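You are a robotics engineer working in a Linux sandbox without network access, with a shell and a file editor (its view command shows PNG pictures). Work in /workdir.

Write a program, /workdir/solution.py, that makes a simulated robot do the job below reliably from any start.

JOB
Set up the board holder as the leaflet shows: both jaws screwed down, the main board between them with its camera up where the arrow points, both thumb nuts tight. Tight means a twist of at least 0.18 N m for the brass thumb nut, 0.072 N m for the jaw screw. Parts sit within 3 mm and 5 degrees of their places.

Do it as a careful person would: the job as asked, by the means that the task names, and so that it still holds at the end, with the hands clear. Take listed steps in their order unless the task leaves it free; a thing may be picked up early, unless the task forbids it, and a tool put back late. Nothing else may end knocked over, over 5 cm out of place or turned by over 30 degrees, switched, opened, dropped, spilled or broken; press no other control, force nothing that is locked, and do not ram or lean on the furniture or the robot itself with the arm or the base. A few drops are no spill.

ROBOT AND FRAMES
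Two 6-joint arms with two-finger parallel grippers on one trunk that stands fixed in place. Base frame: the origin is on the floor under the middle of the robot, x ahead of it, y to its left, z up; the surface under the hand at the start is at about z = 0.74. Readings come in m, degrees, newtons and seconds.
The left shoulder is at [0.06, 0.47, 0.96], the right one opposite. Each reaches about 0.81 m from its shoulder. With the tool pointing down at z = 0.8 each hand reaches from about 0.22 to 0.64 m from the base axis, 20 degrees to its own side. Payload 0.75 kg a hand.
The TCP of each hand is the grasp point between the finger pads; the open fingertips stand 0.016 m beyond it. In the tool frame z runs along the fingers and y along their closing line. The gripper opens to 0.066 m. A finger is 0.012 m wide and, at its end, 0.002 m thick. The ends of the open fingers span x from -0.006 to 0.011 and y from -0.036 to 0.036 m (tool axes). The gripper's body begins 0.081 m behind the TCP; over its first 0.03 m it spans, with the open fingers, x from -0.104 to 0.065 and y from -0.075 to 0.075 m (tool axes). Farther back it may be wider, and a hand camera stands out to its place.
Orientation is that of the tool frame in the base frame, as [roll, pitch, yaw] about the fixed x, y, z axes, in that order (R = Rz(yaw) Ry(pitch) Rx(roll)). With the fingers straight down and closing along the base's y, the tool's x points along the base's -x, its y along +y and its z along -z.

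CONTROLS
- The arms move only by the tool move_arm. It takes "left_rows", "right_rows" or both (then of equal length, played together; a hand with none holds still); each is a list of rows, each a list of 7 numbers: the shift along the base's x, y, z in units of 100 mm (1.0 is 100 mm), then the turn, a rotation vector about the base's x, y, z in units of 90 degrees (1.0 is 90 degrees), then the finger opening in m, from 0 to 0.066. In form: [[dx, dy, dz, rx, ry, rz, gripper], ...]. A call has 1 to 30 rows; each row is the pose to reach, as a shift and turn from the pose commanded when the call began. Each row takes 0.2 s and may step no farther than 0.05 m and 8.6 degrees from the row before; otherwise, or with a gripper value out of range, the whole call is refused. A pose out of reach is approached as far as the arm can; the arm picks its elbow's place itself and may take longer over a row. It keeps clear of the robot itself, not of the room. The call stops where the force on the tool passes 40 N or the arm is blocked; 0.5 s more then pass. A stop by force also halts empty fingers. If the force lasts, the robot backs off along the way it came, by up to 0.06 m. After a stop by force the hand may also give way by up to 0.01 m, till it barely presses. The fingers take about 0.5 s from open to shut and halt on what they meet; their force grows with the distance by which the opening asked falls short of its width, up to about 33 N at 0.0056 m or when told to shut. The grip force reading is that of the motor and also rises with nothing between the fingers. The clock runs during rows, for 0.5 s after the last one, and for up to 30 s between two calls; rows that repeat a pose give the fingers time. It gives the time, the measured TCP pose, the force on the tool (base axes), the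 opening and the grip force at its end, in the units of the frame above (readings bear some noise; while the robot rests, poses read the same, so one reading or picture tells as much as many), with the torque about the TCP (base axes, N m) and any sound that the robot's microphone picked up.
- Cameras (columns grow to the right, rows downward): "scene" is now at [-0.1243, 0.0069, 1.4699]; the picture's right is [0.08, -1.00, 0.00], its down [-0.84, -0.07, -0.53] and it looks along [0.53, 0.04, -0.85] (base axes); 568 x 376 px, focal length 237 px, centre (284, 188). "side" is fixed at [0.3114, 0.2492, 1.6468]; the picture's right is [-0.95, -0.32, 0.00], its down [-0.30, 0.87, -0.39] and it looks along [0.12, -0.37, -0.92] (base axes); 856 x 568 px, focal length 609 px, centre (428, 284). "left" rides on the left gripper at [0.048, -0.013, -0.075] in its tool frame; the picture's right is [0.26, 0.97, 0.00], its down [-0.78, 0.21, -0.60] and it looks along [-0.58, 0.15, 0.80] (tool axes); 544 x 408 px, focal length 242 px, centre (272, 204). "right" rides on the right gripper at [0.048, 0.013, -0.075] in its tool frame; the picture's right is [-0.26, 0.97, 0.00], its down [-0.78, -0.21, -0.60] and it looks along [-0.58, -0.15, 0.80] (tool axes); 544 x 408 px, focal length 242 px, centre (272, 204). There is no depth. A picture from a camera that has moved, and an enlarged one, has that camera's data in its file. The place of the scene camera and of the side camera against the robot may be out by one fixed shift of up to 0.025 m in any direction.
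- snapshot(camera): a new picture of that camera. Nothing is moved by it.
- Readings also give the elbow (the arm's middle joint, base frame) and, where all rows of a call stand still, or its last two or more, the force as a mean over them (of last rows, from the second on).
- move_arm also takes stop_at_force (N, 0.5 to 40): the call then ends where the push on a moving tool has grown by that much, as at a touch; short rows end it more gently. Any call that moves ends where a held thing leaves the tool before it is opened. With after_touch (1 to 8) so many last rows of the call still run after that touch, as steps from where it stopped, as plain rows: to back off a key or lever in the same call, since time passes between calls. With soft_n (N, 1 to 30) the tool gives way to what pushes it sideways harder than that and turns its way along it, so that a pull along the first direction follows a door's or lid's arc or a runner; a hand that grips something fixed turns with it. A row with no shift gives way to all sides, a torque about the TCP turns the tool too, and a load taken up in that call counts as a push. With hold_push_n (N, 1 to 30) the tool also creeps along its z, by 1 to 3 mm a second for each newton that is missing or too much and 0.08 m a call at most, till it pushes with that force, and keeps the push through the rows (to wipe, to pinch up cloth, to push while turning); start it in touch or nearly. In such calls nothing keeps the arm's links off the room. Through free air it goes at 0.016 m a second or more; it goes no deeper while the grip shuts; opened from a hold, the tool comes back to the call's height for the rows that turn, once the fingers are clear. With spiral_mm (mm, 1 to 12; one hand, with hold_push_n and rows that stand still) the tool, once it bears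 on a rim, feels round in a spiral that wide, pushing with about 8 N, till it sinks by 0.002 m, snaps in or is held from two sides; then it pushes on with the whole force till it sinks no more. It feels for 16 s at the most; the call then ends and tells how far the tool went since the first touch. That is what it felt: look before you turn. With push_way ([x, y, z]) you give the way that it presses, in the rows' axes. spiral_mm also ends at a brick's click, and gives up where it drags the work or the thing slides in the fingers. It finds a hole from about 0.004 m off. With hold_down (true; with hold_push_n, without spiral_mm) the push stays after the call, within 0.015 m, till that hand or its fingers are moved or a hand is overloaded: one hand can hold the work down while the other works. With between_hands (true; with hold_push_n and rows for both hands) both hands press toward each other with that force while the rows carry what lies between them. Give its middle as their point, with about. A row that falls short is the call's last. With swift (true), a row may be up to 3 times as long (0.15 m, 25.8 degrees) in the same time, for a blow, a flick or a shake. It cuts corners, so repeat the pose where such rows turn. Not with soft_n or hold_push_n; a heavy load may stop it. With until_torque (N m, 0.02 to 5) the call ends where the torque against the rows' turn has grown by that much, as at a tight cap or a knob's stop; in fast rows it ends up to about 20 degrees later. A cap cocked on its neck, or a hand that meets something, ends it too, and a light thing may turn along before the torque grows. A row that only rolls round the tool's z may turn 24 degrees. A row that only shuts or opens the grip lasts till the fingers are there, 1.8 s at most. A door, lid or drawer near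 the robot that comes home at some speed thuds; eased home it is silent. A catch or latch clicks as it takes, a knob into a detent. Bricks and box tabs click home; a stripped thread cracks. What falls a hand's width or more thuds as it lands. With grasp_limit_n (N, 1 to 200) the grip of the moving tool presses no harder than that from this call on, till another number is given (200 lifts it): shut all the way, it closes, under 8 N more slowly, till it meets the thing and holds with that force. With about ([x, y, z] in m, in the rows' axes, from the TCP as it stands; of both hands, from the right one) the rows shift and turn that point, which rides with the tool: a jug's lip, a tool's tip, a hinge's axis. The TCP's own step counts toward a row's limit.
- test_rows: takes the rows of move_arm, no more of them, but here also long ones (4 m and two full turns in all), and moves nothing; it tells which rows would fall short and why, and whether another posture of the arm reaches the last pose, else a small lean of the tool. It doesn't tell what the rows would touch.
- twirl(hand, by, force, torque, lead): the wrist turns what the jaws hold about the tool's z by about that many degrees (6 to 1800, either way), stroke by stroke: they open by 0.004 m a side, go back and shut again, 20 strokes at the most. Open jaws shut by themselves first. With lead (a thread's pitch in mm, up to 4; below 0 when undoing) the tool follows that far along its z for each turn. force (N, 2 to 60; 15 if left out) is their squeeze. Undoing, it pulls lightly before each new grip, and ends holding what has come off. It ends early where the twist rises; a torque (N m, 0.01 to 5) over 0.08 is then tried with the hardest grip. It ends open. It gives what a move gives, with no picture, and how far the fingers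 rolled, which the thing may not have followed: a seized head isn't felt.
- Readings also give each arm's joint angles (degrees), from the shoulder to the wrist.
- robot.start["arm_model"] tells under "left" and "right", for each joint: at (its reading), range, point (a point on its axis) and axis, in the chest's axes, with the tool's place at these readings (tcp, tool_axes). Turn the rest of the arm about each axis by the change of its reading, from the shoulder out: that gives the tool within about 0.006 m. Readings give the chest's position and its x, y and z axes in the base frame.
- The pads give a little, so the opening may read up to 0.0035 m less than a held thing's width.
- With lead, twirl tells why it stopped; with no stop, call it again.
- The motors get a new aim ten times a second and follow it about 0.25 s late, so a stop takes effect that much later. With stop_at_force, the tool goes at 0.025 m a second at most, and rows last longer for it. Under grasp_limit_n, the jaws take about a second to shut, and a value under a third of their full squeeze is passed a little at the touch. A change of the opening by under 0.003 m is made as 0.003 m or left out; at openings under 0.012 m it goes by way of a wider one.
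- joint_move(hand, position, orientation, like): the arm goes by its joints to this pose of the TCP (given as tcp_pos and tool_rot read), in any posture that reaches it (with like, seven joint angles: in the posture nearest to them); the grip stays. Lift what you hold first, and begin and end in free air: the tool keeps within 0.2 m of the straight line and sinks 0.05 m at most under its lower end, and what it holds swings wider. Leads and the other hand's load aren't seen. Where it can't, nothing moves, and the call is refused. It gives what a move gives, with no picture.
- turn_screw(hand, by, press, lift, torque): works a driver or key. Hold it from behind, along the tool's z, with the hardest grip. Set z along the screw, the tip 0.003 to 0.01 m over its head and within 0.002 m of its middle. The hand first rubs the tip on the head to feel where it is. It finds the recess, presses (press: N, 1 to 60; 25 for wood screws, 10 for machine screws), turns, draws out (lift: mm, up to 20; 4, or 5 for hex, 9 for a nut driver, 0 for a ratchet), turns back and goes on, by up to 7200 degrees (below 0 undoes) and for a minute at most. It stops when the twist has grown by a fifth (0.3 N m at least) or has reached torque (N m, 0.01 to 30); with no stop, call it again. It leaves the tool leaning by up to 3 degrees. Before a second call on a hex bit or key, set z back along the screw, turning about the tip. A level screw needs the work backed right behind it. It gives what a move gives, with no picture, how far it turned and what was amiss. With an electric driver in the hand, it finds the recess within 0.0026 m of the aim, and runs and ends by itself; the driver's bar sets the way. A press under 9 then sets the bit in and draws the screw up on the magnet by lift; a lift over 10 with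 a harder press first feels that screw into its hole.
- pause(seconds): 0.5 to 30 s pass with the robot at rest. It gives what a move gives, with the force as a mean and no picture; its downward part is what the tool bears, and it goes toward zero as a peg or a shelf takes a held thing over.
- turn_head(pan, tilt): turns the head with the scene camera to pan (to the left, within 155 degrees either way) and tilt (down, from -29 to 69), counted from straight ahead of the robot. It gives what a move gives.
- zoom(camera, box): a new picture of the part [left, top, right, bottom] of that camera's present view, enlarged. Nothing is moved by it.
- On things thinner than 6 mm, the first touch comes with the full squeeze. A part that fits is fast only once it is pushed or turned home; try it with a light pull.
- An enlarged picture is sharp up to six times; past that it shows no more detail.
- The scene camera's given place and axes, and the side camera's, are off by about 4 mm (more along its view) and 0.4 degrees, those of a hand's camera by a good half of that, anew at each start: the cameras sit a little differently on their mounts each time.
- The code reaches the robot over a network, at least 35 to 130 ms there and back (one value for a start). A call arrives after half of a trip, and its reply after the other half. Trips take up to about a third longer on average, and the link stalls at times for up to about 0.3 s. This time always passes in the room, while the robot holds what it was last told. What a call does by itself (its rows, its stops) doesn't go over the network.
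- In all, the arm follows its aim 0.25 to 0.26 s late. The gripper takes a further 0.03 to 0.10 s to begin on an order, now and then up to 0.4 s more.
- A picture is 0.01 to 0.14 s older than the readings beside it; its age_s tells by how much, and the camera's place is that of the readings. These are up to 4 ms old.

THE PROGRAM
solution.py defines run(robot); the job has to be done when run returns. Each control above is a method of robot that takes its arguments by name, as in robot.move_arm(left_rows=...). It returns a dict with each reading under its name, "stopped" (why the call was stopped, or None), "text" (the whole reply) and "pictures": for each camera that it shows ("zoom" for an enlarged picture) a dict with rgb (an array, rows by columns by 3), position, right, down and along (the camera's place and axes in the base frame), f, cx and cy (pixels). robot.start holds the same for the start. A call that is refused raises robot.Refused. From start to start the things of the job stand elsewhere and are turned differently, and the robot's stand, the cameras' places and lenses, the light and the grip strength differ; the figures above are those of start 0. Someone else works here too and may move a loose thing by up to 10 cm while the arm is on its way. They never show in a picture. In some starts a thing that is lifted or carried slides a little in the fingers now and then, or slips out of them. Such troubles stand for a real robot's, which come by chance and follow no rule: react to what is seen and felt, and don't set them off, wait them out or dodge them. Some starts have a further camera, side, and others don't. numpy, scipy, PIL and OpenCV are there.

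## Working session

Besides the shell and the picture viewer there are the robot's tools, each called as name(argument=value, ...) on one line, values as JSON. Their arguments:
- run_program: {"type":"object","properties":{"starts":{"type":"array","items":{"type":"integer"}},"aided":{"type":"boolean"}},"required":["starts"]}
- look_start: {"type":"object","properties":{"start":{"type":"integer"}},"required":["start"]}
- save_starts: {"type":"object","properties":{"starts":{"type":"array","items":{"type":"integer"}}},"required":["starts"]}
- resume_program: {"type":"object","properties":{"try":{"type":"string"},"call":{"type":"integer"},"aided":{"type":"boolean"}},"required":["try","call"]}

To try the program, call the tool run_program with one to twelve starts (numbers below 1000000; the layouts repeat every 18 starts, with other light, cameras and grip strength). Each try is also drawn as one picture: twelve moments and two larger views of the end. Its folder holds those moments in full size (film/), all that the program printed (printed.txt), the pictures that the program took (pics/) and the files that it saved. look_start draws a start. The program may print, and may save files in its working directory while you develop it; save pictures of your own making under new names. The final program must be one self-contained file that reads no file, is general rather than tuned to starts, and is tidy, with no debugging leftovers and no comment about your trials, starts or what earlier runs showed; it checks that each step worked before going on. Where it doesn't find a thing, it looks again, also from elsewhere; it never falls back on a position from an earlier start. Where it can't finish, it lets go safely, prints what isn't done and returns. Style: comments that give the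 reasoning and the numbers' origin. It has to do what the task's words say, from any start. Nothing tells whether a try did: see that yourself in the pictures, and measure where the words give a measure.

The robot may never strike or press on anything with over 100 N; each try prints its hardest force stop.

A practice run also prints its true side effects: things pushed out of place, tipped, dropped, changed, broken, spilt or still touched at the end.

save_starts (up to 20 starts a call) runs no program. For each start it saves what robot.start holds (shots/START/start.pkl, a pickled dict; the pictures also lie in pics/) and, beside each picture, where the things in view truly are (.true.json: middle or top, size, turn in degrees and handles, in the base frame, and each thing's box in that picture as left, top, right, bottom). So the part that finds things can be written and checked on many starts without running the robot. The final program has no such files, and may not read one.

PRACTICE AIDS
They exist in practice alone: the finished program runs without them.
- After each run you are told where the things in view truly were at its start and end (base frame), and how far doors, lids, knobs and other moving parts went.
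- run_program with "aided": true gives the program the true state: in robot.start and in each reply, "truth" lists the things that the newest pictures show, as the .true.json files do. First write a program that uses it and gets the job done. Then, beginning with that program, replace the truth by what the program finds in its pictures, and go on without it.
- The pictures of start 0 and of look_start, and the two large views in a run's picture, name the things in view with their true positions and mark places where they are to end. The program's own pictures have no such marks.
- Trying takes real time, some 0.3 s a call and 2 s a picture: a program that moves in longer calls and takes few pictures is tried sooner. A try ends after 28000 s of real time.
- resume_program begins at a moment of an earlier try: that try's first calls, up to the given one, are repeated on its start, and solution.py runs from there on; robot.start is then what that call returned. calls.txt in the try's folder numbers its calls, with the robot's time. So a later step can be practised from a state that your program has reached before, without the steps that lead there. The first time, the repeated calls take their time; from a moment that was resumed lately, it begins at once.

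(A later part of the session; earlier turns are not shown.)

```bash
cd /workdir && cat src/h_hands.py
```

```text
# ----------------------------------------------------------------------------------------------
# Handling: taking a part, setting it into its seat, and turning it
# ----------------------------------------------------------------------------------------------

LEVEL = (0.006, 0.006)   # radians by which a part that stands flat may seem to tilt
FAINT = 0.56             # the share of its edges that has to show of a dark part between the black fingers


class Hands(Planner):
    def check(self, arm, reply=None):
        if arm.held and arm.width < arm.gripped - min(4, arm.gripped / 2):
            arm.held = None
            raise Trouble("it slipped out of the fingers")
        if reply and reply["stopped"]:
            raise Trouble("the %s arm was stopped: %s" % (arm.side, reply["stopped"]))

    def rise(self, arm):
        """Straight up to the carrying height, or by the shoulder alone at the end of the reach."""
        low = min([lowest(gripper(round(arm.width)), arm.pose)]
                  + [lowest(thing.shape.solids, thing.pose) for thing in [arm.held] if thing])
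        lack = TABLE + CARRY - low
        if lack > 8 and arm.outline(lifted(arm.pose, lack)) is not None:
            self.check(arm, arm.go(lifted(arm.pose, lack / 4), lifted(arm.pose, lack)))
        elif lack > 8:
            self.check(arm, arm.drive([arm.q - np.eye(6)[1] * lack / 700 * k for k in (0.3, 1)]))

    def travel(self, arm, T, grip=None):
        """Over to T, coming down on it from the carrying height."""
        for other in self.arms:
            if other is not arm:
                self.park(other)
        self.rise(arm)
        low = min([lowest(gripper(round(arm.width)), T)]
                  + [lowest(thing.shape.solids, T @ arm.hold) for thing in [arm.held] if thing])
        over = lifted(T, max(0.0, TABLE + CARRY - low))
        over = over if arm.outline(over) is not None else lifted(T, max(0.0, TABLE + STUD_TOP + 5 - low))
        arm.parked = False
        self.check(arm, arm.drive(self.route(arm, over), grip))
        self.check(arm, arm.follow(between(over, T, 20)))

    def park(self, arm):
        """Beside the mat, out of the head's view and of the other arm's way."""
        if not arm.parked:
            self.rise(arm)
            self.check(arm, arm.drive(self.route(arm, frame(posture(0, 0), (300, arm.sign * 400, 980)))))
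            arm.parked = True

    def find_fingers(self, arm, view, reach):
        """The fingers' outline tells where the hand's camera truly sits against them."""
        view.blockers, tool = [], inv(arm.eye)
        seen = fit(view, fingers_shape(arm.width), tool, reach, (tool, spread(2.5, rad(0.3))))
        self.note("eye", seen.share, gap(inv(seen.pose), arm.eye)[:3])
        if seen.share > 0.85:
            arm.eye = inv(seen.pose)

    def outlooks(self, arm, point, distance, swings):
        """Poses from which the hand's camera sees a point, one for each swing round it that is in reach."""
        bearing, probe, found = np.arctan2(*(point - arm.shoulder)[1::-1]), Thing(HOLDER, None), []
        # The fingers hide the middle of the picture, so the point is put a little under it.
        ahead = arm.eye[:3, 3] + distance * unit([-0.42, arm.sign * 0.08, 0.9])
        for swing in swings:
            axes = [posture(bearing + swing, lean) for lean in rad([10, 20, 30, 40])]
            poses = [frame(R, point - R @ ahead) for R in axes]
            costs = [self.effort(arm, T, OPEN, probe) + 99 * (self.room(shift(25) @ T, OPEN)[1] < 19) for T in poses]
            found += [poses[np.argmin(costs)]] * bool(min(costs) < 20)
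        return found

    def calibrate(self, arm):
        """Looks at the holder from three sides, from so far off that no error can bring a knock."""
        if arm.calibrated:
            return
        good = 0
        for T in self.outlooks(arm, carry(self.holder.pose, UP * PLATE), 220, rad([0, 35, -35, 70, -70])):
            if good < 3:
                self.travel(arm, T, OPEN)
                good += self.register(self.picture(arm), 15 if good else 60)
        if not good:
            raise Trouble("the %s hand's camera doesn't make out the holder" % arm.side)
        arm.calibrated = True

    def spot(self, arm, thing, mm):
        """Finds a loose part in the hand's picture, within so many mm of where it should be."""
        mounted = self.mounted(thing)
        base = thing if mounted else thing.base or thing   # a screw in its block is found by the block
        if mounted:
            self.register(self.picture(arm))
            mm = 1.0 if thing.base in self.fitted else mm
        if base.shape is SCREW and tilt_of(base.pose) < 1:   # it stands in a jaw's hole
            seen = self.gauge(arm, base, base.pose, (0.6, 0.6, 1.0), 0.02, False)
        else:
            view = self.picture(arm, thing.middle, 2 * base.shape.radius + 4 * mm + 20)
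            tilt = (0.06, 0.06) if base.shape is BOARD or mounted else LEVEL
            if base.shape is SCREW:
                seen = self.silhouette(view, base, 2 * mm + 3)
                seen.place = max(aliases(SCREW, seen.place), key=lambda pose: np.trace(inv(pose) @ base.pose))
            else:
                high = mm if mounted else min(mm, 1.5)
                seen = self.match(view, base, (mm, mm, high), (*tilt, mm / 60), 4 * mm * (mm > 3))
            # The driver's black flanks show poorly against the fingers; it helps if it is just where it was seen.
            unmoved = norm(gap(seen.place, base.pose)[:3]) < mm < 3
            seen.good |= base.shape is DRIVER and seen.share > FAINT and unmoved
        self.note("spot", seen.share, gap(seen.place, base.pose), view=seen.view, things=[(base, seen.place)])
        if seen.good:
            self.relocate(base, seen.place)
        if not seen.good or base is not thing and self.match(seen.view, thing, 0.4, (0.03, 0.03, 0.001)).share < 0.5:
            self.doubts.append(thing.middle)
            if not (mounted and seen.share > 0.35):   # a poor fit, yet something is there
                thing.base = None
            raise Trouble("it isn't where it was")

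    def inspect(self, arm, view):
        """Finds how the part sits in the fingers. It can slide and swing between the pads; the driver's
        tapered handle can also skew and roll, and its black flanks don't show against the fingers."""
        thing, driver = arm.held, arm.held.shape is DRIVER
        if driver:
            pads = frame(thing.pose[:3, :3], carry(arm.pose, TIP - UP * 12))
            loose, swings, skews = ((2, 1, 2), (0.1, 0.1, 0.15)), range(-16, 17, 8), range(-8, 9, 4)
        else:
            pads = arm.pose @ shift(*TIP - UP * 2)
            loose, swings, skews = ((1.5, 0.4, 1.5), (0.02, 0.06, 0.03)), range(-36, 37, 9), (0,)
        seen = self.match(view, thing, *loose, axes=pads)
        if seen.share < (0.7 if driver else 0.8):
            slides = [frame(exp(rad([skew, swing, 0])), (x, 0, z)) for swing in swings for skew in skews
                      for x, z in ((0, 0), (4, 0), (-4, 0), (0, 4))]
            guesses = [pads @ slide @ inv(pads) @ thing.pose for slide in slides]
            seen = self.recognise(view, thing, guesses, *loose, pads)
            # A dark screw shows poorly between the black fingers; it helps if it is just where it should be.
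            off = gap(seen.place, thing.pose)
            unmoved = norm(off[:3]) < 2.5 and norm(off[3:]) < rad(5)
            seen.good |= seen.share > FAINT and seen.count > 20 and (driver or unmoved)
        self.note("held", seen.share, seen.count, gap(seen.place, thing.pose), view=view, things=[(thing, seen.place)])
        if seen.good:   # the driver's roll doesn't matter: the blades find the recess and the mat rights the handle
            arm.hold = inv(arm.pose) @ seen.place @ flat(0, 0, 0, -driver * yaw_of(inv(thing.pose) @ seen.place))
            arm.update()
        return seen.good

    def close_up(self, arm):
        return self.picture(arm, arm.held.middle, 3 * arm.held.shape.radius + 20)

    def lower(self, arm, point, goal, depth, slack, expected=1.0):
        """Feels down with a point of the tool, which is to meet the goal within the slack, till it
        is so deep under it (True) or is held up (False). Each step that it doesn't follow adds
        about 1.4 N. Higher than a touch is expected, the shoulder's play is the likelier cause."""
        def off():
            return carry(arm.pose, point) - goal

        idle = astray = 0
        while off()[2] > -depth:
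            high = off()[2]
            miss = off()[:2] - arm.levers(point)[1] * max(high, 0)
            wait = norm(miss) > slack + 0.3 * max(0, high - 1.5) and high > -1.2
            if idle > (2 if high < expected else 6) or wait and astray > 3 and high < expected:
                return False
            wait &= astray <= 3
            aside = -0.6 * miss / max(1.0, norm(miss) / (1.5 if high < expected else 5)) * (norm(miss) > 0.7 * slack)
            self.check(arm, arm.step(point, -1.3 * (not wait), aside))
            self.note("  step", wait, miss, high)
            astray = astray + 1 if wait else 0
            idle = 0 if high - off()[2] > 0.4 else idle + (not wait)
        return True

    def back_off(self, arm, point, height):
        """Takes the push away and lifts a point of the tool to this height."""
        for count in range(6):
            lack = height - carry(arm.pose, point)[2]
            if lack > 1:
                if not count:
                    arm.ease()
                self.check(arm, arm.step(point, min(lack, 5)))

    def approach(self, arm, thing, grasp):
        """Hovers over a part and looks at it and its close neighbours. Tells whether the plan holds."""
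        planned = thing.pose @ grasp.pose
        self.travel(arm, lifted(planned, 45), grasp.opening)
        self.spot(arm, thing, 6)
        for other in self.loose:
            if other not in (thing, thing.base) and not other.base and clearance(
                    other.shape.solids, other.pose, thing.shape.solids, thing.pose) < 15:
                seen = self.match(self.picture(arm), other, (4, 4, 1.5), (*LEVEL, 0.07))
                self.note("neighbour", seen.share, gap(seen.place, other.pose))
                self.relocate(other, seen.place if seen.good else other.pose)
        T = thing.pose @ grasp.pose
        return norm(gap(T, planned)[3:]) < rad(12) and self.effort(arm, T, grasp.opening, thing) < np.inf

    def pick(self, arm, thing, grasp):
        """Takes a part and lifts it. Tells whether it could be seen how it sits in the fingers."""
        def at(z):
            return lifted(thing.pose @ grasp.pose, z)

        self.check(arm, arm.go(at(30), at(15)))
        self.spot(arm, thing, 1.5)
        self.check(arm, arm.go(at(9)))
        goal = carry(at(0), TIP)
        if thing.shape is BOARD or thing.shape is SCREW and tilt_of(thing.pose) > 1:
            self.lower(arm, TIP, goal, 0.8, 1.0)   # these are so low that the tips have to touch down
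        else:
            self.lower(arm, TIP, goal, -0.6, 1.0, -1)
            self.back_off(arm, TIP, goal[2] - 1.5)
        if carry(arm.pose, TIP)[2] > goal[2] + 4:
            raise Trouble("the fingers don't get down to it")
        miss = inv(arm.pose) @ at(0)
        arm.pinch(0)
        self.note("grip", gap(miss, np.eye(4)), arm.width, arm.squeeze)
        if not -4 < arm.width - grasp.width < 2.5:
            arm.pinch(grasp.opening)
            raise Trouble("the fingers didn't get hold of it")
        self.origins.setdefault(thing.shape, thing.pose)
        # Closing centres the part between the pads and squares it up to them.
        arm.held, arm.gripped, arm.opening, thing.base = thing, arm.width, grasp.opening, None
        arm.hold = shift(*(carry(miss, TIP) - TIP) * (1, 0, 1)) @ inv(grasp.pose)
        arm.update()
        self.check(arm, arm.go(*(lifted(arm.pose, z) for z in (3, 7, 12, 18, 25, 34))))
        if self.inspect(arm, self.close_up(arm)):
            return True
        self.rise(arm)   # against another background
        return self.inspect(arm, self.close_up(arm))

    def let_go(self, arm):
        arm.ease()
        arm.pinch(arm.opening)
        arm.held = None
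        arm.go(lifted(arm.pose, 6), lifted(arm.pose, 25))

    def put(self, arm, seat):
        """Sets the held part into its seat; it stays in the fingers. The joints jitter by about
        1 mm, more than the holes' clearance, so the part is touched down and slid till it drops in."""
        thing = arm.held
        _, chosen, pose = self.way_in(arm, seat)
        nominal = carry(pose, seat.point) + UP * seat.entry
        mouth = nominal.copy()

        def at(*heights):
            cost, _, pose = self.way_in(arm, seat, [chosen])
            if cost == np.inf:
                raise Trouble("it can't be set down as it sits in the fingers")
            return [shift(*(mouth - carry(pose, seat.point) + UP * z)) @ pose @ inv(arm.hold) for z in heights]

        def off():
            return carry(thing.pose, seat.point) - mouth

        def height():
            return off()[2]

        def look(anew=False):
            if anew or thing.shape is not SCREW:
                self.register(self.picture(arm))
            view = self.picture(arm, mouth + UP * 9, 70) if thing.shape is SCREW else self.close_up(arm)
            self.inspect(arm, view)
            if seat.guide.shape is JAW:   # the hole is the jaw's, and the jaw can shift on its stud
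                seen = self.match(view, seat.guide, 0.7, (*LEVEL, 0.02))
                if not seen.good:   # swung round it, perhaps onto a rail
                    stud = carry(seat.guide.pose, (STUD_X - JAW_X, 0, 0))
                    seen = self.recognise(view, seat.guide, [swung(lifted(seat.guide.pose, 1), UP * turn, stud)
                                                             for turn in rad(np.arange(-12, 13, 3))], 1, 0.04)
                self.note("guide", seen.share, gap(seen.place, seat.guide.pose))
                mouth[:] = carry(seen.place if seen.good else seat.guide.pose, (HOLE_X - JAW_X, 0, JAW_HIGH))

        def point():
            return carry(arm.hold, seat.point)

        def sink(around):
            """Down the stud or the hole, centred anew wherever it sticks. A screw draws a shifted jaw into
            place on its way. It is set right down if it will go, as a drop beside the plate's hole kicks
            the jaw away; one that hasn't even gone in by its own width would topple when let go."""
            mouth[:] = nominal + around
            for again in range(3):
                if height() > 10 - seat.entry + seat.slack or again:
                    arm.ease()
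                    self.check(arm, arm.go(*at(*np.arange(height() - 1, 6 - seat.entry, -5),
                                               min(height() - 0.5, seat.slack + 4 - seat.entry))))
                self.lower(arm, point(), mouth, seat.entry + (-0.5 if seat.slack else 2.5), 1.0, 2 - seat.entry)
                self.note("down", off(), seat.entry)
                if height() < 2 - seat.entry:
                    return True
            return thing.shape is not SCREW or height() < seat.slack + 2 - seat.entry

        self.travel(arm, *at(20))
        if seat.guide is None:
            self.check(arm, arm.go(*at(12, 6)))
            self.lower(arm, point(), mouth, 8, 5, 2.5)
            return
        look(True)
        self.check(arm, arm.go(*at(14, 9)))
        caught = min(2.8, seat.entry - 1.5)   # deeper than any chamfer or error of sight
        slack = 0.6 if thing.shape is SCREW else 0.9
        for attempt in range(12):
            look(attempt % 3 == 0)
            if norm(gap(*at(0), arm.pose)[3:]) > rad(3):   # it has swung between the pads
                self.check(arm, arm.go(*at(14, 12, 9)))
                look(True)
            # Where the first tries miss, the sight may be out: the later ones spiral round the mouth.
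            around = exp(UP * 2.4 * attempt)[0] * slack * np.sqrt(max(0, attempt - 2))
            self.lower(arm, point(), mouth + around, caught, slack)
            self.note("stop", off())
            look()
            self.note("caught?", off())
            if height() < -1:
                self.lower(arm, point(), mouth + around, caught, slack)
            if height() < -caught and sink(around):
                return
            self.back_off(arm, point(), mouth[2] + 6)
        raise Trouble("it doesn't go in")

    def gauge(self, arm, thing, pose, mm, turn, anew=True):
        """Looks at a part on the holder that should be at about this pose."""
        if anew:
            self.register(self.picture(arm))
        view = self.picture(arm, carry(pose, thing.shape.solids[0].middle), 3 * thing.shape.radius + 20)
        guesses = [lifted(pose, z) for z in (0, -1.5, 1.5, 3, 5, 8)]
        # A short search as well, since a wide one can be drawn off by the rails' bright edges.
        fits = [self.recognise(view, thing, guesses, np.minimum(mm, most), turn) for most in (0.7, 9)]
        seen = max(fits, key=Fit.worth)
        self.note("gauge", seen.share, gap(seen.place, pose), view=view, things=[(thing, seen.place)])
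        return seen

    def idle_twists(self, arm, poses):
        """The twist that the wrist reads at each step of a turn through free air. It is the joints'
        friction, which changes smoothly along the way and reaches 0.3 N m where the hand leans far."""
        twists = []
        for T in poses:
            self.check(arm, arm.follow([T]))
            twists.append(arm.twist)
        self.note("idle", np.array(twists))
        return np.convolve(np.pad(twists, 2, "reflect"), np.array([1, 2, 3, 2, 1]) / 9, "valid")


class Turning:
    """Runs a screw or a thumb nut down its thread by strokes of the fingers, and tightens the nut."""

    def __init__(self, hands, thing):
        self.hands, self.thing, self.nut = hands, thing, thing.shape is NUT
        self.pitch, self.width, self.opening = (1.0, 2 * NUT_R, 39) if self.nut else (0.8, 2 * HEAD_R, 21)   # M6, M5
        self.home, self.axis = TABLE + DECK + (0.4 if self.nut else -SHANK), shift(*thing.pose[:2, 3])
        self.arm, self.lean, self.first, self.last = hands.sweep(thing, *self.span(self.home), self.opening)
        self.angles = np.linspace(0, self.first - self.last, int(deg(self.first - self.last) / 7.5) + 2)[1:]
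        self.idle, self.twist = None, 0.0

    @property
    def left(self):
        """How far it still has to go down."""
        return self.thing.pose[2, 3] - self.home

    def span(self, z):
        """From the fingertips' height up to the top of what they hold, for the part at z."""
        if self.nut:
            return z + 7, z + NUT_HIGH
        return max(z + SHANK - 2.5, TABLE + DECK + 0.2), z + SHANK + HEAD

    def at(self, heading, z=0.0):
        return shift(z=z) @ self.axis @ pinch_pose(0, 0, *self.span(self.thing.pose[2, 3]), heading, self.lean)

    def measure(self, anew=True):
        seen = self.hands.gauge(self.arm, self.thing, self.thing.pose, (0.25, 0.25, 1.0), (0.01, 0.01, 0.001), anew)
        if seen.good:
            self.thing.pose = lifted(self.axis, max(self.home, seen.place[2, 3]))
        return seen

    def holds(self):
        """The pads give by 1.2 to 1.8 mm on a good hold."""
        return -2.0 < self.arm.width - self.width < 0.5

    def swing(self, poses):
        """Turns till the twist grows by a little over the task's, and tells whether it did."""
        return "torque" in (self.arm.follow(poses, pressing=True, until_torque=0.23)["stopped"] or "")

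    def slip(self, poses):
        """Turns all the way, however the pads slip."""
        return not self.arm.follow(poses, pressing=True)["stopped"]

    def wrench(self, poses):
        """Turns step by step, reading the twist at rest, and tells whether it passed the task's 0.18 N m
        by more than the reading's noise (0.035). It goes on to 0.33 if the pads hold that."""
        self.twist = 0.0
        for pose, idle in zip(poses, self.idle):
            if self.twist > 0.33 or not self.slip([pose]) or not self.holds():
                break
            self.twist = max(self.twist, self.arm.twist - idle)
        self.hands.note("twist", self.twist)
        return self.twist > 0.22

    def stroke(self, turn, slack):
        """One grip and turn. Tells how far the fingers went with a good hold, and what the turn found."""
        hands, arm, first = self.hands, self.arm, self.first
        goal, touching = carry(self.at(first), TIP), not self.nut and self.left < 2.2
        floor = goal[2] - 1 - self.nut * min(self.left, 3)   # any lower, the fingers would foul a jaw's brackets
        for _ in range(3):   # the shoulder may overshoot either way
            # Once little of the screw's head is left to hold, the tips go down on the jaw.
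            free = hands.lower(arm, TIP, goal, *((-0.6, slack) if touching else (-1.0, slack, -1)))
            hands.back_off(arm, TIP, floor)
            high = carry(arm.pose, TIP)[2] - goal[2]
            if high < 2.5 or not free:
                break
        miss = carry(inv(flat(*carry(self.at(first), TIP), first)), carry(arm.pose, TIP))   #dbg
        arm.pinch(0)
        # It follows the thread, 1 mm ahead, which keeps a light push on it.
        before = arm.pose
        found = self.holds() and turn([self.at(first - a, -1 - self.pitch * a / 2 / np.pi) for a in self.angles])
        turned, held = wrap(yaw_of(before @ inv(arm.pose)) - 1.5) + 1.5, self.holds()
        hands.note("stroke", turn == self.wrench or slack < 1, deg(turned), miss, arm.width, arm.twist, found and turn != self.slip and "torque")
        self.thing.pose = lifted(self.thing.pose, -min(self.left, self.pitch * turned / 2 / np.pi))
        arm.ease()
        if arm.width < self.width / 2:   # the fingers have shut beside it, so they get clear before they open
            high = 13.0
            hands.check(arm, arm.go(lifted(arm.pose, 6), lifted(arm.pose, 18)))
        arm.pinch(self.opening)
        self.swing_back(turned, max(0.0, high - 1))   # over whatever the tips have come down on
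        return turned * held, found and held

    def swing_back(self, turned, higher=0.0):
        headings = np.linspace(self.first - turned, self.first, int(abs(deg(turned)) / 7.5) + 2)
        self.hands.check(self.arm, self.arm.follow([self.at(heading, 4.5 + self.nut + higher) for heading in headings]))

    def run_down(self):
        """Long strokes, with a look about once a turn, till it is seen or felt to be down. They end
        well short of the nut's seat, since a stop on torque comes up to 20 degrees late."""
        since, lowest_yet, idle, enough = 0.0, self.left, 0, 1.3 if self.nut else 0.1
        for _ in range(90):
            if self.left < enough and self.nut:
                return
            turned, stopped = self.stroke(*((self.swing, 2.2) if self.nut else (self.slip, 1.3)))
            stopped &= self.nut
            since += turned
            if since > rad(300) or stopped or not turned or self.left < enough:
                if self.measure().good and self.left < enough + min(0.3 + 0.4 * stopped + 0.2 * idle, 1.1):
                    return
                idle = 0 if self.left < lowest_yet - 0.3 else idle + 1
                since, lowest_yet = 0.0, lowest_yet if idle else self.left
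                if idle > 7:
                    break
        raise Trouble("it doesn't run down its thread")

    def make_tight(self):
        """The pads slip on the knurl till they meet a rib, one in 30 degrees; then the wrist feels
        the twist. It has to be felt in three strokes."""
        firm, self.idle = 0, self.hands.idle_twists(self.arm, [self.at(self.first - a, 5.5) for a in self.angles])
        self.swing_back(self.angles[-1])
        for _ in range(24):
            firm += self.stroke(self.wrench, 2.0)[1]
            if firm == 3:
                print("A thumb nut is tight, at %.2f N m." % self.twist)
                return
        raise Trouble("it can't be felt to be tight")

    def snug(self):
        """A further turn takes the screw to its seat, where the pads slip; the rest is the driver's work."""
        turned = 0.0
        for _ in range(7):
            if turned < 2 * np.pi:
                turned += self.stroke(self.slip, 1.0)[0]

    def tighten(self):
        self.arm.opening = self.opening
        for heading in (self.last, self.first):   # looks from both ends set the arm's model right
            self.hands.travel(self.arm, self.at(heading, 22), self.opening)
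            self.measure()
        self.arm.go(self.at(self.first, 10), self.at(self.first, 6))
        self.run_down()
        self.make_tight() if self.nut else self.snug()
        self.arm.go(lifted(self.arm.pose, 6), lifted(self.arm.pose, 22))
        if self.measure().good and self.left > 1.3:
            raise Trouble("it is stuck short of its seat")


class Driving:
    """Tightens a screw with the driver that a hand holds, by swinging the hand round the driver's axis."""

    def __init__(self, hands, arm, seat):
        self.hands, self.arm, self.mouth = hands, arm, seat.pose[:3, 3]
        cost, self.pose, first, last = hands.stance(arm, arm.held, arm.hold, seat)
        if cost == np.inf:
            raise Trouble("the arm can't swing it round the screw")
        self.headings = np.arange(first, last - 0.01, -rad(5))
        self.heading, self.idle, self.twist, self.excess = self.headings[-1], None, 0.0, 0.0
        hands.note("stance", cost, deg(tilt_of(self.pose(first))), deg(tilt_of(self.pose((first + last) / 2))), deg(tilt_of(self.pose(last))), deg(wrap(first)), deg(wrap(last)))

    @property
    def tip(self):
        return self.arm.hold[:3, 3]

    def at(self, heading, z):
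        return lifted(self.pose(heading), z) @ inv(self.arm.hold)

    def look(self):
        """Tells how far beside the recess the tip is seen. Its distance from the camera is the least
        sure, so that is counted where the line of sight to it passes 1.5 mm under the head's top."""
        hands, arm = self.hands, self.arm
        hands.register(hands.picture(arm))
        view = hands.picture(arm, carry(arm.held.pose, UP * 25), 110)
        hands.inspect(arm, view)
        hands.note("tip", arm.held.pose[:3, 3] - self.mouth, self.tip)
        return norm(cast(view.camera[:3, 3], arm.held.pose[None, :3, 3], self.mouth[2] - 1.5) - self.mouth[:2])

    def enter(self, attempt):
        """Sets the tip into the recess, a funnel that takes it from 2 mm off."""
        self.hands.check(self.arm, self.arm.go(*(self.at(self.headings[0], z) for z in (9, 7))))
        self.look()
        around = exp(UP * 2.4 * attempt)[0] * np.sqrt(max(0, attempt - 1))
        passed = self.hands.lower(self.arm, self.tip, self.mouth + around, 4.5, 0.8)
        return self.look() < 2 and not passed

    def stroke(self):
        """Turns step by step, pressing with 8 N, and tells whether the screw got tight. Its twist grows
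        by 0.05 N m a step. What that has over 0.17, more than friction and noise can feign, is summed;
        so it ends at about 0.35 N m, or after some more steps if the handle slips earlier."""
        arm, drift = self.arm, np.zeros(2)

        def aim(heading, press):
            q = arm.joints(shift(*-drift) @ self.at(heading, -2.5))
            return q + arm.lead(q, self.tip, -press * self.pose(heading)[:3, 2])

        self.hands.check(arm, arm.drive([aim(self.heading, press) for press in (4, 6, 8)], pressing=True))
        for self.heading, idle in zip(self.headings[1:], self.idle):
            self.hands.check(arm, arm.drive([aim(self.heading, 8)], pressing=True))
            # The hand is steered back over the recess, or the handle would swing between the pads.
            drift = 0.8 * drift + 0.5 * (arm.held.pose[:2, 3] - self.mouth[:2])
            self.twist = arm.twist - idle
            self.excess += max(0.0, self.twist - 0.17)
            self.hands.note("  turn", round(deg(wrap(self.heading))), arm.twist - idle, arm.force, arm.held.pose[:3, 3] - self.mouth, arm.q * 0 + np.r_[deg(arm.q - arm.joints(self.at(self.heading, -2.5)))[:3], (arm.q - arm.joints(self.at(self.heading, -2.5)))[3:]], globals().get('probe_truth', str)())
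            if self.excess > 0.4:
                return self.look() < 2.5
        return False

    def draw_out(self):
        """What the joints' friction keeps of the twist can jam the blades, so they turn back a little as they rise."""
        arm = self.arm
        arm.ease()
        self.hands.check(arm, arm.follow([arm.held.pose @ flat(0, 0, z, rad(z)) @ inv(arm.hold) for z in (2, 4, 6, 9)]))

    def swing_back(self):
        self.hands.check(self.arm, self.arm.follow([self.at(h, 12) for h in self.headings[::-1] if h >= self.heading]))
        self.heading = self.headings[0]

    def tighten(self):
        hands, arm, misses = self.hands, self.arm, 0
        hands.travel(arm, self.at(self.headings[0], 26))
        self.look()   # looks from both ends set the arm's model right
        hands.check(arm, arm.go(self.at(self.headings[0], 12)))
        self.idle = hands.idle_twists(arm, [self.at(heading, 12) for heading in self.headings[1:]])
        self.look()
        for _ in range(16):
            self.swing_back()
            misses = 0 if self.enter(misses) else misses + 1
            tight = not misses and self.stroke()
            self.draw_out()
            if tight:
                print("A screw is tight, at %.2f N m." % self.twist)
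                return True
        raise Trouble("the screw can't be felt to be tight")
```

```bash
cd /workdir && cat src/g_plan.py
```

```text
# ----------------------------------------------------------------------------------------------
# Planning: which arm takes a part how, so that both ends of its way are in reach and clear
# ----------------------------------------------------------------------------------------------

CARRY = 60.0   # parts travel this high: just over the studs, so that one that slips out falls little
NEAREST = 176.0, 805.0   # test_rows: the robot keeps its grippers ahead of this x, less so above this z
HEADINGS = rad(np.arange(-180, 180, 15))
LEANS = rad([0, 10, 20, 28, 35, 41, 47, -15, -28, -36, -43])


def pinch_pose(x, y, low, high, heading, lean):
    """The tool pose with the fingers' lowest corner at the height low, and with the middle of what
    they cover from there up to high at x, y."""
    R = posture(0, lean)
    root, tip = finger_corners(1, 0, -10), finger_corners(1, 0, TIP[2])
    path = np.array([root[0], tip[0], tip[1], root[1]]) @ R.T
    edge = np.vstack([np.linspace(a, b, 50) for a, b in zip(path, path[1:])])
    bottom = edge[:, 2].min()
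    covered = edge[edge[:, 2] < bottom + 0.7 * (high - low), 0]
    return flat(x, y, low, heading) @ frame(R, (-(covered.min() + covered.max()) / 2, 0, -bottom))


class Grasp:
    """The tool's pose on a part, the part's width there, the opening to come in with, and a cost."""

    def __init__(self, pose, width, opening, cost=0.0):
        self.pose, self.width, self.opening, self.cost = pose, width, opening, cost


@functools.lru_cache(None)
def grasps(shape):
    quarters = [(k * np.pi / 2, k % 2) for k in range(4)]
    if shape is JAW:
        # By its upper half, to stay over the rails. Reach is gained by taking it off its middle, and
        # at a pinch by rolling the hand 5 degrees, which sets the tips 3 higher and 3 lower.
        ways = [(0, 0, 0), *itertools.product([*LEANS[1:], *rad([51, 55])], (0, 10, 18, 24), (0,)),
                *itertools.product(rad([47, 51, 55]), (18, 24), (-5, 5))]
        return [Grasp(frame(exp(UP * heading) @ exp([rad(roll), 0, 0]), UP * (6 - abs(roll) / 4))
                      @ pinch_pose(-back * np.sign(lean), 0, 0, JAW_HIGH - 6, 0, lean),
                      60 - 2 * odd, OPEN, (back / 20) ** 4 + back / 40 - 0.3 * odd + 2 * abs(roll))
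                for heading, odd in quarters for lean, back, roll in ways]
    if shape is BOARD:   # by its camera block, since the sheet is too thin to pinch off the mat
        return [Grasp(pinch_pose(30, 0, 1, 4.2, heading, lean), 16, 26 - 2 * odd, 0.8 * odd + (lean / 0.6) ** 2)
                for heading, odd in quarters for lean in LEANS]
    if shape is NUT:
        return [Grasp(pinch_pose(0, 0, 5, NUT_HIGH, 0, lean), 2 * NUT_R, 40) for lean in LEANS]
    if shape is DRIVER:
        def across(along, heading, lean, roll, past):
            pose = frame(exp([rad(roll), 0, 0]) @ posture(heading, rad(lean)), carry(laid(0, 0, 0), UP * along))
            return inv(laid(0, 0, 0)) @ pose @ shift(*UP * past - TIP)

        # The first hold is the one to work with: 40 degrees off its axis is the least that keeps the gripper
        # off the mat, and the camera still sees the tip. The rest only carry it. Close to the trunk the hand
        # has to roll away from that, and closer still there is only room to take the shaft.
        tilts = [*itertools.product((-20, 0, 20, 38), (0,)), *itertools.product((0, 25), (-30, -20, 20, 30))]
        return ([Grasp(frame(posture(0, rad(40)), UP * 65) @ shift(*UP * 12 - TIP), 34.5, 50)]
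                + [Grasp(across(73, heading, lean, roll, 10 - abs(roll) / 5), 35, 45, abs(roll) / 15)
                   for lean, roll in tilts for heading in (0, np.pi)]
                + [Grasp(across(30, heading, lean, roll, 3), 6, 21, 4)
                   for heading, lean in ((0, 18), (np.pi, -5)) for roll in (-34, -24, 24, 34)])
    ways = [Grasp(frame(posture(0, lean), UP * (SHANK + 1.5)) @ shift(*UP * 4 - TIP), 2 * HEAD_R, 19) for lean in LEANS]
    # One that lies has to be taken at a slant, from behind its head, if it is to be set upright. The
    # other holds only serve to lay it down where that can be done: by the head, by its two ends, or by
    # the shank, which the pads swing round if they close on it askew.
    down, head = lying(0, 0, 0), SHANK + 1.5
    for along, width, opening, headings, leans in (
            (head, 2 * HEAD_R, 19, [180], (0, 20, 34, 38, 42, 46)), (head, 2 * HEAD_R, 19, [0], (0, 20, 38)),
            (11, SHANK + HEAD, 32, [-90, 90], (0, 30, 46, 53)), (7, 2 * SHANK_R, 15, [0, 180], (-15, 0, 15, 46, 53)),
            (7, 2 * SHANK_R, 32, [-140, -40, 40, 140], (30, 46, 53))):
        for heading, lean in itertools.product(rad(headings), rad(leans)):
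            pose = pinch_pose(carry(down, UP * along)[0], 0, TABLE + 0.2, TABLE + min(width, 2 * HEAD_R), heading, lean)
            ways.append(Grasp(inv(down) @ pose, width, opening, 1.0 * (lean < 0.5) + 6.0 * (opening > 30)))
    return ways


def aliases(shape, pose):
    """The poses that a round part might as well be said to have."""
    if shape not in (NUT, SCREW, DRIVER):
        return [pose]
    if tilt_of(pose) < 0.5:
        return [flat(*pose[:3, 3], heading) for heading in HEADINGS]
    axis = pose[:3, 2]
    level = unit(np.cross(UP, axis))
    return [frame(np.c_[np.cross(k * level, axis), k * level, axis], pose[:3, 3]) for k in (1, -1)]


class Seat:
    """Where a part is to go. Its point meets the mouth of the seat so far (entry) over its final
    pose. The mouth belongs to the guide; a seat on the mat has none. If need be, a screw may be let go
    well inside its hole: it slides down the rest (slack) by itself."""

    def __init__(self, shape, pose, guide=None, entry=0.0, point=(0, 0, 0), cost=0.0):
        self.pose, self.guide, self.entry, self.point, self.cost = pose, guide, entry, np.array(point, float), cost
        self.slack = 6.0 if shape is SCREW and guide else 0.0
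        self.poses = aliases(shape, lifted(pose, self.slack))


class Planner(Surveyor):
    mishaps = ()   # the arm and the pose of each failed try at the present step

    def room(self, T, opening, but=None):
        """How near the fingers, and how near the rest of the gripper, come to anything."""
        solids = gripper(round(opening))
        fingers, body = solids[0:3:2], solids[1:4:2] + solids[4:]
        tips, floor = lowest(fingers, T), TABLE
        if but in self.loose and norm((but.pose - T)[:2, 3]) < 90:   # where it seems sunk into the mat, so is the mat
            floor = np.clip(lowest(but.shape.solids, but.pose), TABLE - 4, TABLE)
        near, far = 6.0 if tips > floor - 0.5 else 0.0, min(20.0, lowest(body, T) - floor)
        for thing in self.obstacles(but):
            if far > 0:
                beside = [s for s in thing.shape.solids if carry(thing.pose, s.points)[:, 2].max() > tips + 0.5]
                near = clearance(fingers, T, beside, thing.pose, near)
                far = clearance(body, T, thing.shape.solids, thing.pose, far)
        return near, far

    def effort(self, arm, T, opening, thing, quick=False):
        """What it costs to work at T: strain, lean, a grazing view of the fingertips, a posture
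        that has failed here before, and little room."""
        q = arm.outline(T)
        cost = arm.strain(q)
        if cost < np.inf:
            sight = deg(np.arcsin(unit(carry(T, arm.eye[:3, 3]) - carry(T, TIP))[2]))
            cost += 0.2 * arm.strain(arm.outline(lifted(T, CARRY))) + (1 + T[2, 2]) * 4 + short(sight, 40, 16)
            if thing.shape is SCREW and carry(T, TIP)[2] > TABLE + 12:
                # Seen from straight above, its head hides its tip; seen side on, its swing doesn't show.
                cost += short(90 - sight, 22, 6) + short(sight, 20, 3)
            cost += sum(2.5 for failed, F in self.mishaps if failed is arm and norm((F - T)[:2, 3]) < 60
                        and np.trace(F[:3, :3].T @ T[:3, :3]) > 1 + 2 * np.cos(rad(25)))
        if cost < np.inf and T[0, 3] < NEAREST[0] + 230:   # the robot goes by its own readings here
            x, _, z = carry(arm.chain(q)[0], np.vstack([solid.points for solid in gripper(round(opening))])).T
            ahead = (x - NEAREST[0] + np.maximum(z - NEAREST[1], 0) / 2).min()
            cost += np.inf if ahead < 0 else short(ahead, 34, 10)
        if cost < np.inf and not quick:
            near, far = self.room(T, opening, thing)
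            near = 6.0 if thing.shape is BOARD else near   # these fingers stay within its outline
            cost += np.inf if near < 0.7 or far < 3 else short(near, 5, 2) + short(far, 16, 5)
        return cost

    def cheapest(self, arm, grasp, thing, poses, extras=0.0, quick=False):
        """The least cost of having a part at one of these poses in this grasp, and which pose that is."""
        extras, best = np.broadcast_to(extras, len(poses)), (np.inf, 0)
        rough = extras + [self.effort(arm, pose @ grasp.pose, grasp.opening, thing, True) for pose in poses]
        for k in np.argsort(rough):
            if rough[k] >= best[0]:
                break
            cost = rough[k] if quick else extras[k] + self.effort(arm, poses[k] @ grasp.pose, grasp.opening, thing)
            best = min(best, (cost, k))
        return best

    def options(self, thing, poses, among=None, quick=False):
        """That for each arm and grasp that can have the part there."""
        ways = {key: self.cheapest(*key, thing, poses, quick=quick)
                for key in among or [(arm, grasp) for arm in self.arms for grasp in grasps(thing.shape)]}
        return {key: way for key, way in ways.items() if way[0] < np.inf}

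    @staticmethod
    def pair(take, put):
        """The cheapest way from one table of options to another: cost, arm, grasp and alias."""
        return min([(take[key][0] + put[key][0] + key[1].cost, *key, take[key][1]) for key in take if key in put],
                   key=lambda way: way[0], default=(np.inf, None, None, 0))

    def way_in(self, arm, seat, among=None):
        """The best way to seat the part as it sits in the fingers: its cost, the seat's pose that it
        goes by, and the part's. That may tilt a little, since the part can swing between the pads
        and rights itself once it is let go; on the mat a screw may even be left to topple."""
        thing, ways = arm.held, []
        step = rad((2.0, 4.0, 7.0, 30.0)[2 * (seat.guide is None) + (thing.shape is SCREW)])
        for pose in among or seat.poses:
            for k in np.arange(-3, 3.1, 0.25 if thing.shape is DRIVER else 1):
                tilted = swung(pose, (pose @ inv(arm.hold))[:3, 1] * k * step, carry(pose, seat.point))
                rise = 0.0 if seat.guide else TABLE - lowest(thing.shape.solids, tilted)
                ways.append((2.0 * k * k, pose, lifted(tilted, rise)))
        extras, poses, tilted = zip(*ways)
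        cost, k = self.cheapest(arm, Grasp(inv(arm.hold), arm.width, arm.opening), thing, tilted, extras)
        return cost, poses[k], lifted(tilted[k], -seat.slack)

    def spots(self, thing, apart):
        """Places on the mat with room for a part, those first that lie between the arms."""
        radius, found = thing.shape.solids[0].radius, []
        mat = cv2.erode(self.chart.mat, disc(max(radius + 5, 30)))
        solids = [(s, inv(other.pose)) for other in self.obstacles(thing) for s in other.shape.solids]
        for xy in corners(np.arange(250, 620, 10), np.arange(-260, 261, 10), (TABLE + 2,)):
            free = min(s.distance(carry(back, xy)) for s, back in solids) - radius
            if mat[Chart.cells(xy[:2])] and free > 0:
                found.append((norm(xy[:2] - (400, 0)) - 8 * min(free, 30), xy[:2]))
        spots = []
        for _, xy in sorted(found, key=lambda entry: entry[0]):
            if all(norm(xy - other) > apart for other in spots):
                spots.append(xy)
        return spots[:round((180 / apart) ** 2)]

    def halts(self, thing):
        """Seats at which a part may be put down to be taken anew, by the other hand if need be."""
        shape, seats = thing.shape, []
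        rest = {SCREW: lying, DRIVER: laid}.get(shape, lambda x, y, yaw: flat(x, y, TABLE, yaw))
        solids = shape.solids[:3 if shape is DRIVER else 1]
        for x, y in self.spots(thing, 28 if shape is DRIVER else 42):   # its slanting hold fits in few places
            for yaw in {NUT: (0,), DRIVER: HEADINGS}.get(shape, HEADINGS[::2]):
                pose = rest(x, y, yaw)
                free = min(clearance(solids, pose, other.shape.solids, other.pose, 25)
                           for other in self.obstacles(thing))
                seats += [Seat(shape, pose, cost=3 + 2 * (shape is SCREW) + short(free, 25, 12))] * bool(free > 8)
        for jaw in self.fitted if shape is SCREW else ():
            if jaw.shape is JAW and not self.screw_in(jaw, thing):
                seats.append(self.hole(jaw, 3))
        return seats

    def screw_in(self, jaw, but=None):
        mouth = carry(jaw.pose, (HOLE_X - JAW_X, 0, JAW_HIGH))
        return any(thing.shape is SCREW and norm(thing.middle - mouth) < 12 for thing in self.obstacles(but))

    def hole(self, jaw, cost=0.0):
        """A screw slides down its hole till its tip is 0.8 into the plate."""
        x = np.sign((inv(self.holder.pose) @ jaw.pose)[0, 3]) * HOLE_X
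        return Seat(SCREW, self.holder.pose @ shift(x, 0, PLATE - 0.8), jaw, JAW_HIGH + 0.8, cost=cost)

    def plan(self, things, seat):
        """The part to take and the first leg of its way to the seat: arm, grasp, alias and seat."""
        ways, further = [], 30 if any(arm.held for arm in self.arms) else 80   # what a second halt is taken to cost
        for thing in things:
            work = grasps(thing.shape)[0]   # only the driver is ever in hand already, and then in this hold
            take = ({(arm, work): (0.0, 0) for arm in self.arms if arm.held}
                    or self.options(thing, aliases(thing.shape, thing.pose)))
            put = ({(arm, work): self.stance(arm, thing, inv(work.pose), seat) for arm in self.arms}
                   if thing.shape is DRIVER and seat.guide else self.options(thing, seat.poses))
            cost, *leg = self.pair(take, put)
            ways.append((cost, thing, *leg, seat, take, {key: way for key, way in put.items() if way[0] < np.inf}))
        for _, thing, *_, take, put in list(ways) if min(way[0] for way in ways) > 7 else ():
            def through(halt, quick):
                there = self.options(thing, halt.poses, {**take, **put}, quick)
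                cost, *leg = self.pair(take, there)
                return cost + halt.cost + min(self.pair(there, put)[0], further), thing, *leg, halt
            halts = sorted(self.halts(thing) if put else [], key=lambda halt: through(halt, True)[0])
            for count, halt in enumerate(halts):   # the quick costs are the least that the full ones can be
                best = min(way[0] for way in ways)
                if count > 40 + len(halts) / 8 or through(halt, True)[0] >= best:
                    break
                if best > further or self.options(thing, halt.poses, put):
                    ways.append(through(halt, False))
        best = min(ways, key=lambda way: way[0])
        if best[0] == np.inf:
            self.doubts += [thing.middle for thing in things] * 2
            raise Trouble("no hand can take it there")
        self.note("plan", best[0], best[2].side, best[3].width, best[5] is seat)
        return best[1:6]

    def arcs(self, arm, thing, pose, opening, step, lengths):
        """The cost, length and first and last heading of each clockwise arc, so many steps long, through
        which the arm can take the hand; pose gives the hand's pose for a heading."""
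        headings = rad(np.arange(360, 0, -step))
        poses = [pose(heading) for heading in headings]
        costs = np.array([self.effort(arm, T, opening, thing) for T in poses] * 2)
        rolls = np.array([arm.outline(T)[5] if cost < np.inf else 0 for T, cost in zip(poses, costs)] * 2)
        for first, heading in enumerate(headings):
            for length in lengths:
                run = slice(first, first + length + 1)
                if costs[run].max() < np.inf and np.abs(np.diff(rolls[run])).max() < 1:
                    yield (costs[run].mean() + costs[run].max()) / 2, length, heading, heading - rad(length * step)

    def sweep(self, thing, low, high, opening):
        """The arm, lean and falling headings for turning a part: half a turn if the arm allows it.
        A leaning hand has to swing round the part, which makes for shorter strokes."""
        ways = [(cost + 30 / length, arm, lean, *ends) for arm in self.arms for lean in LEANS
                for cost, length, *ends in self.arcs(arm, thing, functools.partial(
                    pinch_pose, *thing.pose[:2, 3], low, high, lean=lean), opening, 10, range(3, 19))]
        if not ways:
            raise Trouble("no hand can turn it")
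        best = min(ways, key=lambda way: way[0])
        self.note("sweep", best[0], best[1].side, deg(best[2:]))
        return best[1:]

    def stance(self, arm, driver, hold, seat):
        """The cost of working the driver in this hold, its pose at each heading, and the first and
        last heading. Its blades fit once in a quarter turn, so a stroke has to be longer than that.
        To that end it may tilt a little: away from the shoulder, to keep the wrist bent, or toward
        it, for reach, and then the more (flare) the farther the hand has swung to the side."""
        tip, ways = seat.pose[:3, 3], [(np.inf, None, 0.0, 0.0)]
        across, bearing = unit(np.cross(tip - arm.shoulder, UP)), np.arctan2(*(tip - arm.shoulder)[1::-1])
        for tilt, flare in rad([(0, 0), (-4, 0), (4, 0), (-7, 0), (7, 0), (10, 0), (0, 8), (0, 16), (3, 12), (3, 20)]):
            def pose(heading, tilt=tilt, flare=flare):
                angle = tilt + flare * (1 - np.cos(heading - bearing))
                return frame(exp(across * angle), tip) @ flat(0, 0, 0, heading)

            for cost, length, *ends in self.arcs(arm, driver, lambda h: pose(h) @ inv(hold), 36, 5, range(16, 25)):
                tilts = deg([tilt_of(pose(heading)) for heading in np.linspace(*ends, 5)])
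                cost += np.mean((tilts / 4) ** 2 + (tilts / 7) ** 4) + (24 - length) ** 2 / 3 + 25 * (length < 20)
                ways.append((cost, pose, *ends))
        return min(ways, key=lambda way: way[0])

    def route(self, arm, T):
        """Joint angles from here to T, with the shoulder raised on the way as far as is needed."""
        def room(q):
            hand = arm.truly(q)[0]
            loads = [(gripper(round(arm.grip if arm.held is None else arm.width)), hand)]
            loads += [(arm.held.shape.solids, hand @ arm.hold)] if arm.held else []
            return min([lowest(solids, pose) - TABLE for solids, pose in loads]
                       + [clearance(solids, pose, thing.shape.solids, thing.pose, ample + 3)
                          for solids, pose in loads for thing in self.obstacles(arm.held)])

        # The hand sags up to 14 mm from its way where the wrist turns far, as it does to set the driver upright.
        start, end, ample = arm.q, arm.joints(T), 30.0 if arm.held and arm.held.shape is DRIVER else 13.0
        need = min(room(start), room(end), ample + 3) - 3
        along = np.linspace(0, 1, int(np.max(deg(np.abs(end - start)) / (4, 4, 4, 7, 7, 7))) + 3)[1:]
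        along = (along + (1 - np.cos(np.pi * along)) / 2) / 2   # gently off and gently to rest
        for lift in rad([0, 4, 8, 11, 14, 22, 32]):
            path = start + np.outer(along, end - start)
            path[:, 1] -= lift * np.sin(np.pi * along) ** 2 / np.maximum(np.sin(np.pi * along), 1e-9) ** 1.3
            if all(room(q) >= need for q in path):
                return list(path)
        raise Trouble("the %s arm finds no free way" % arm.side)

    def note(self, *words, **more):
        pass
```

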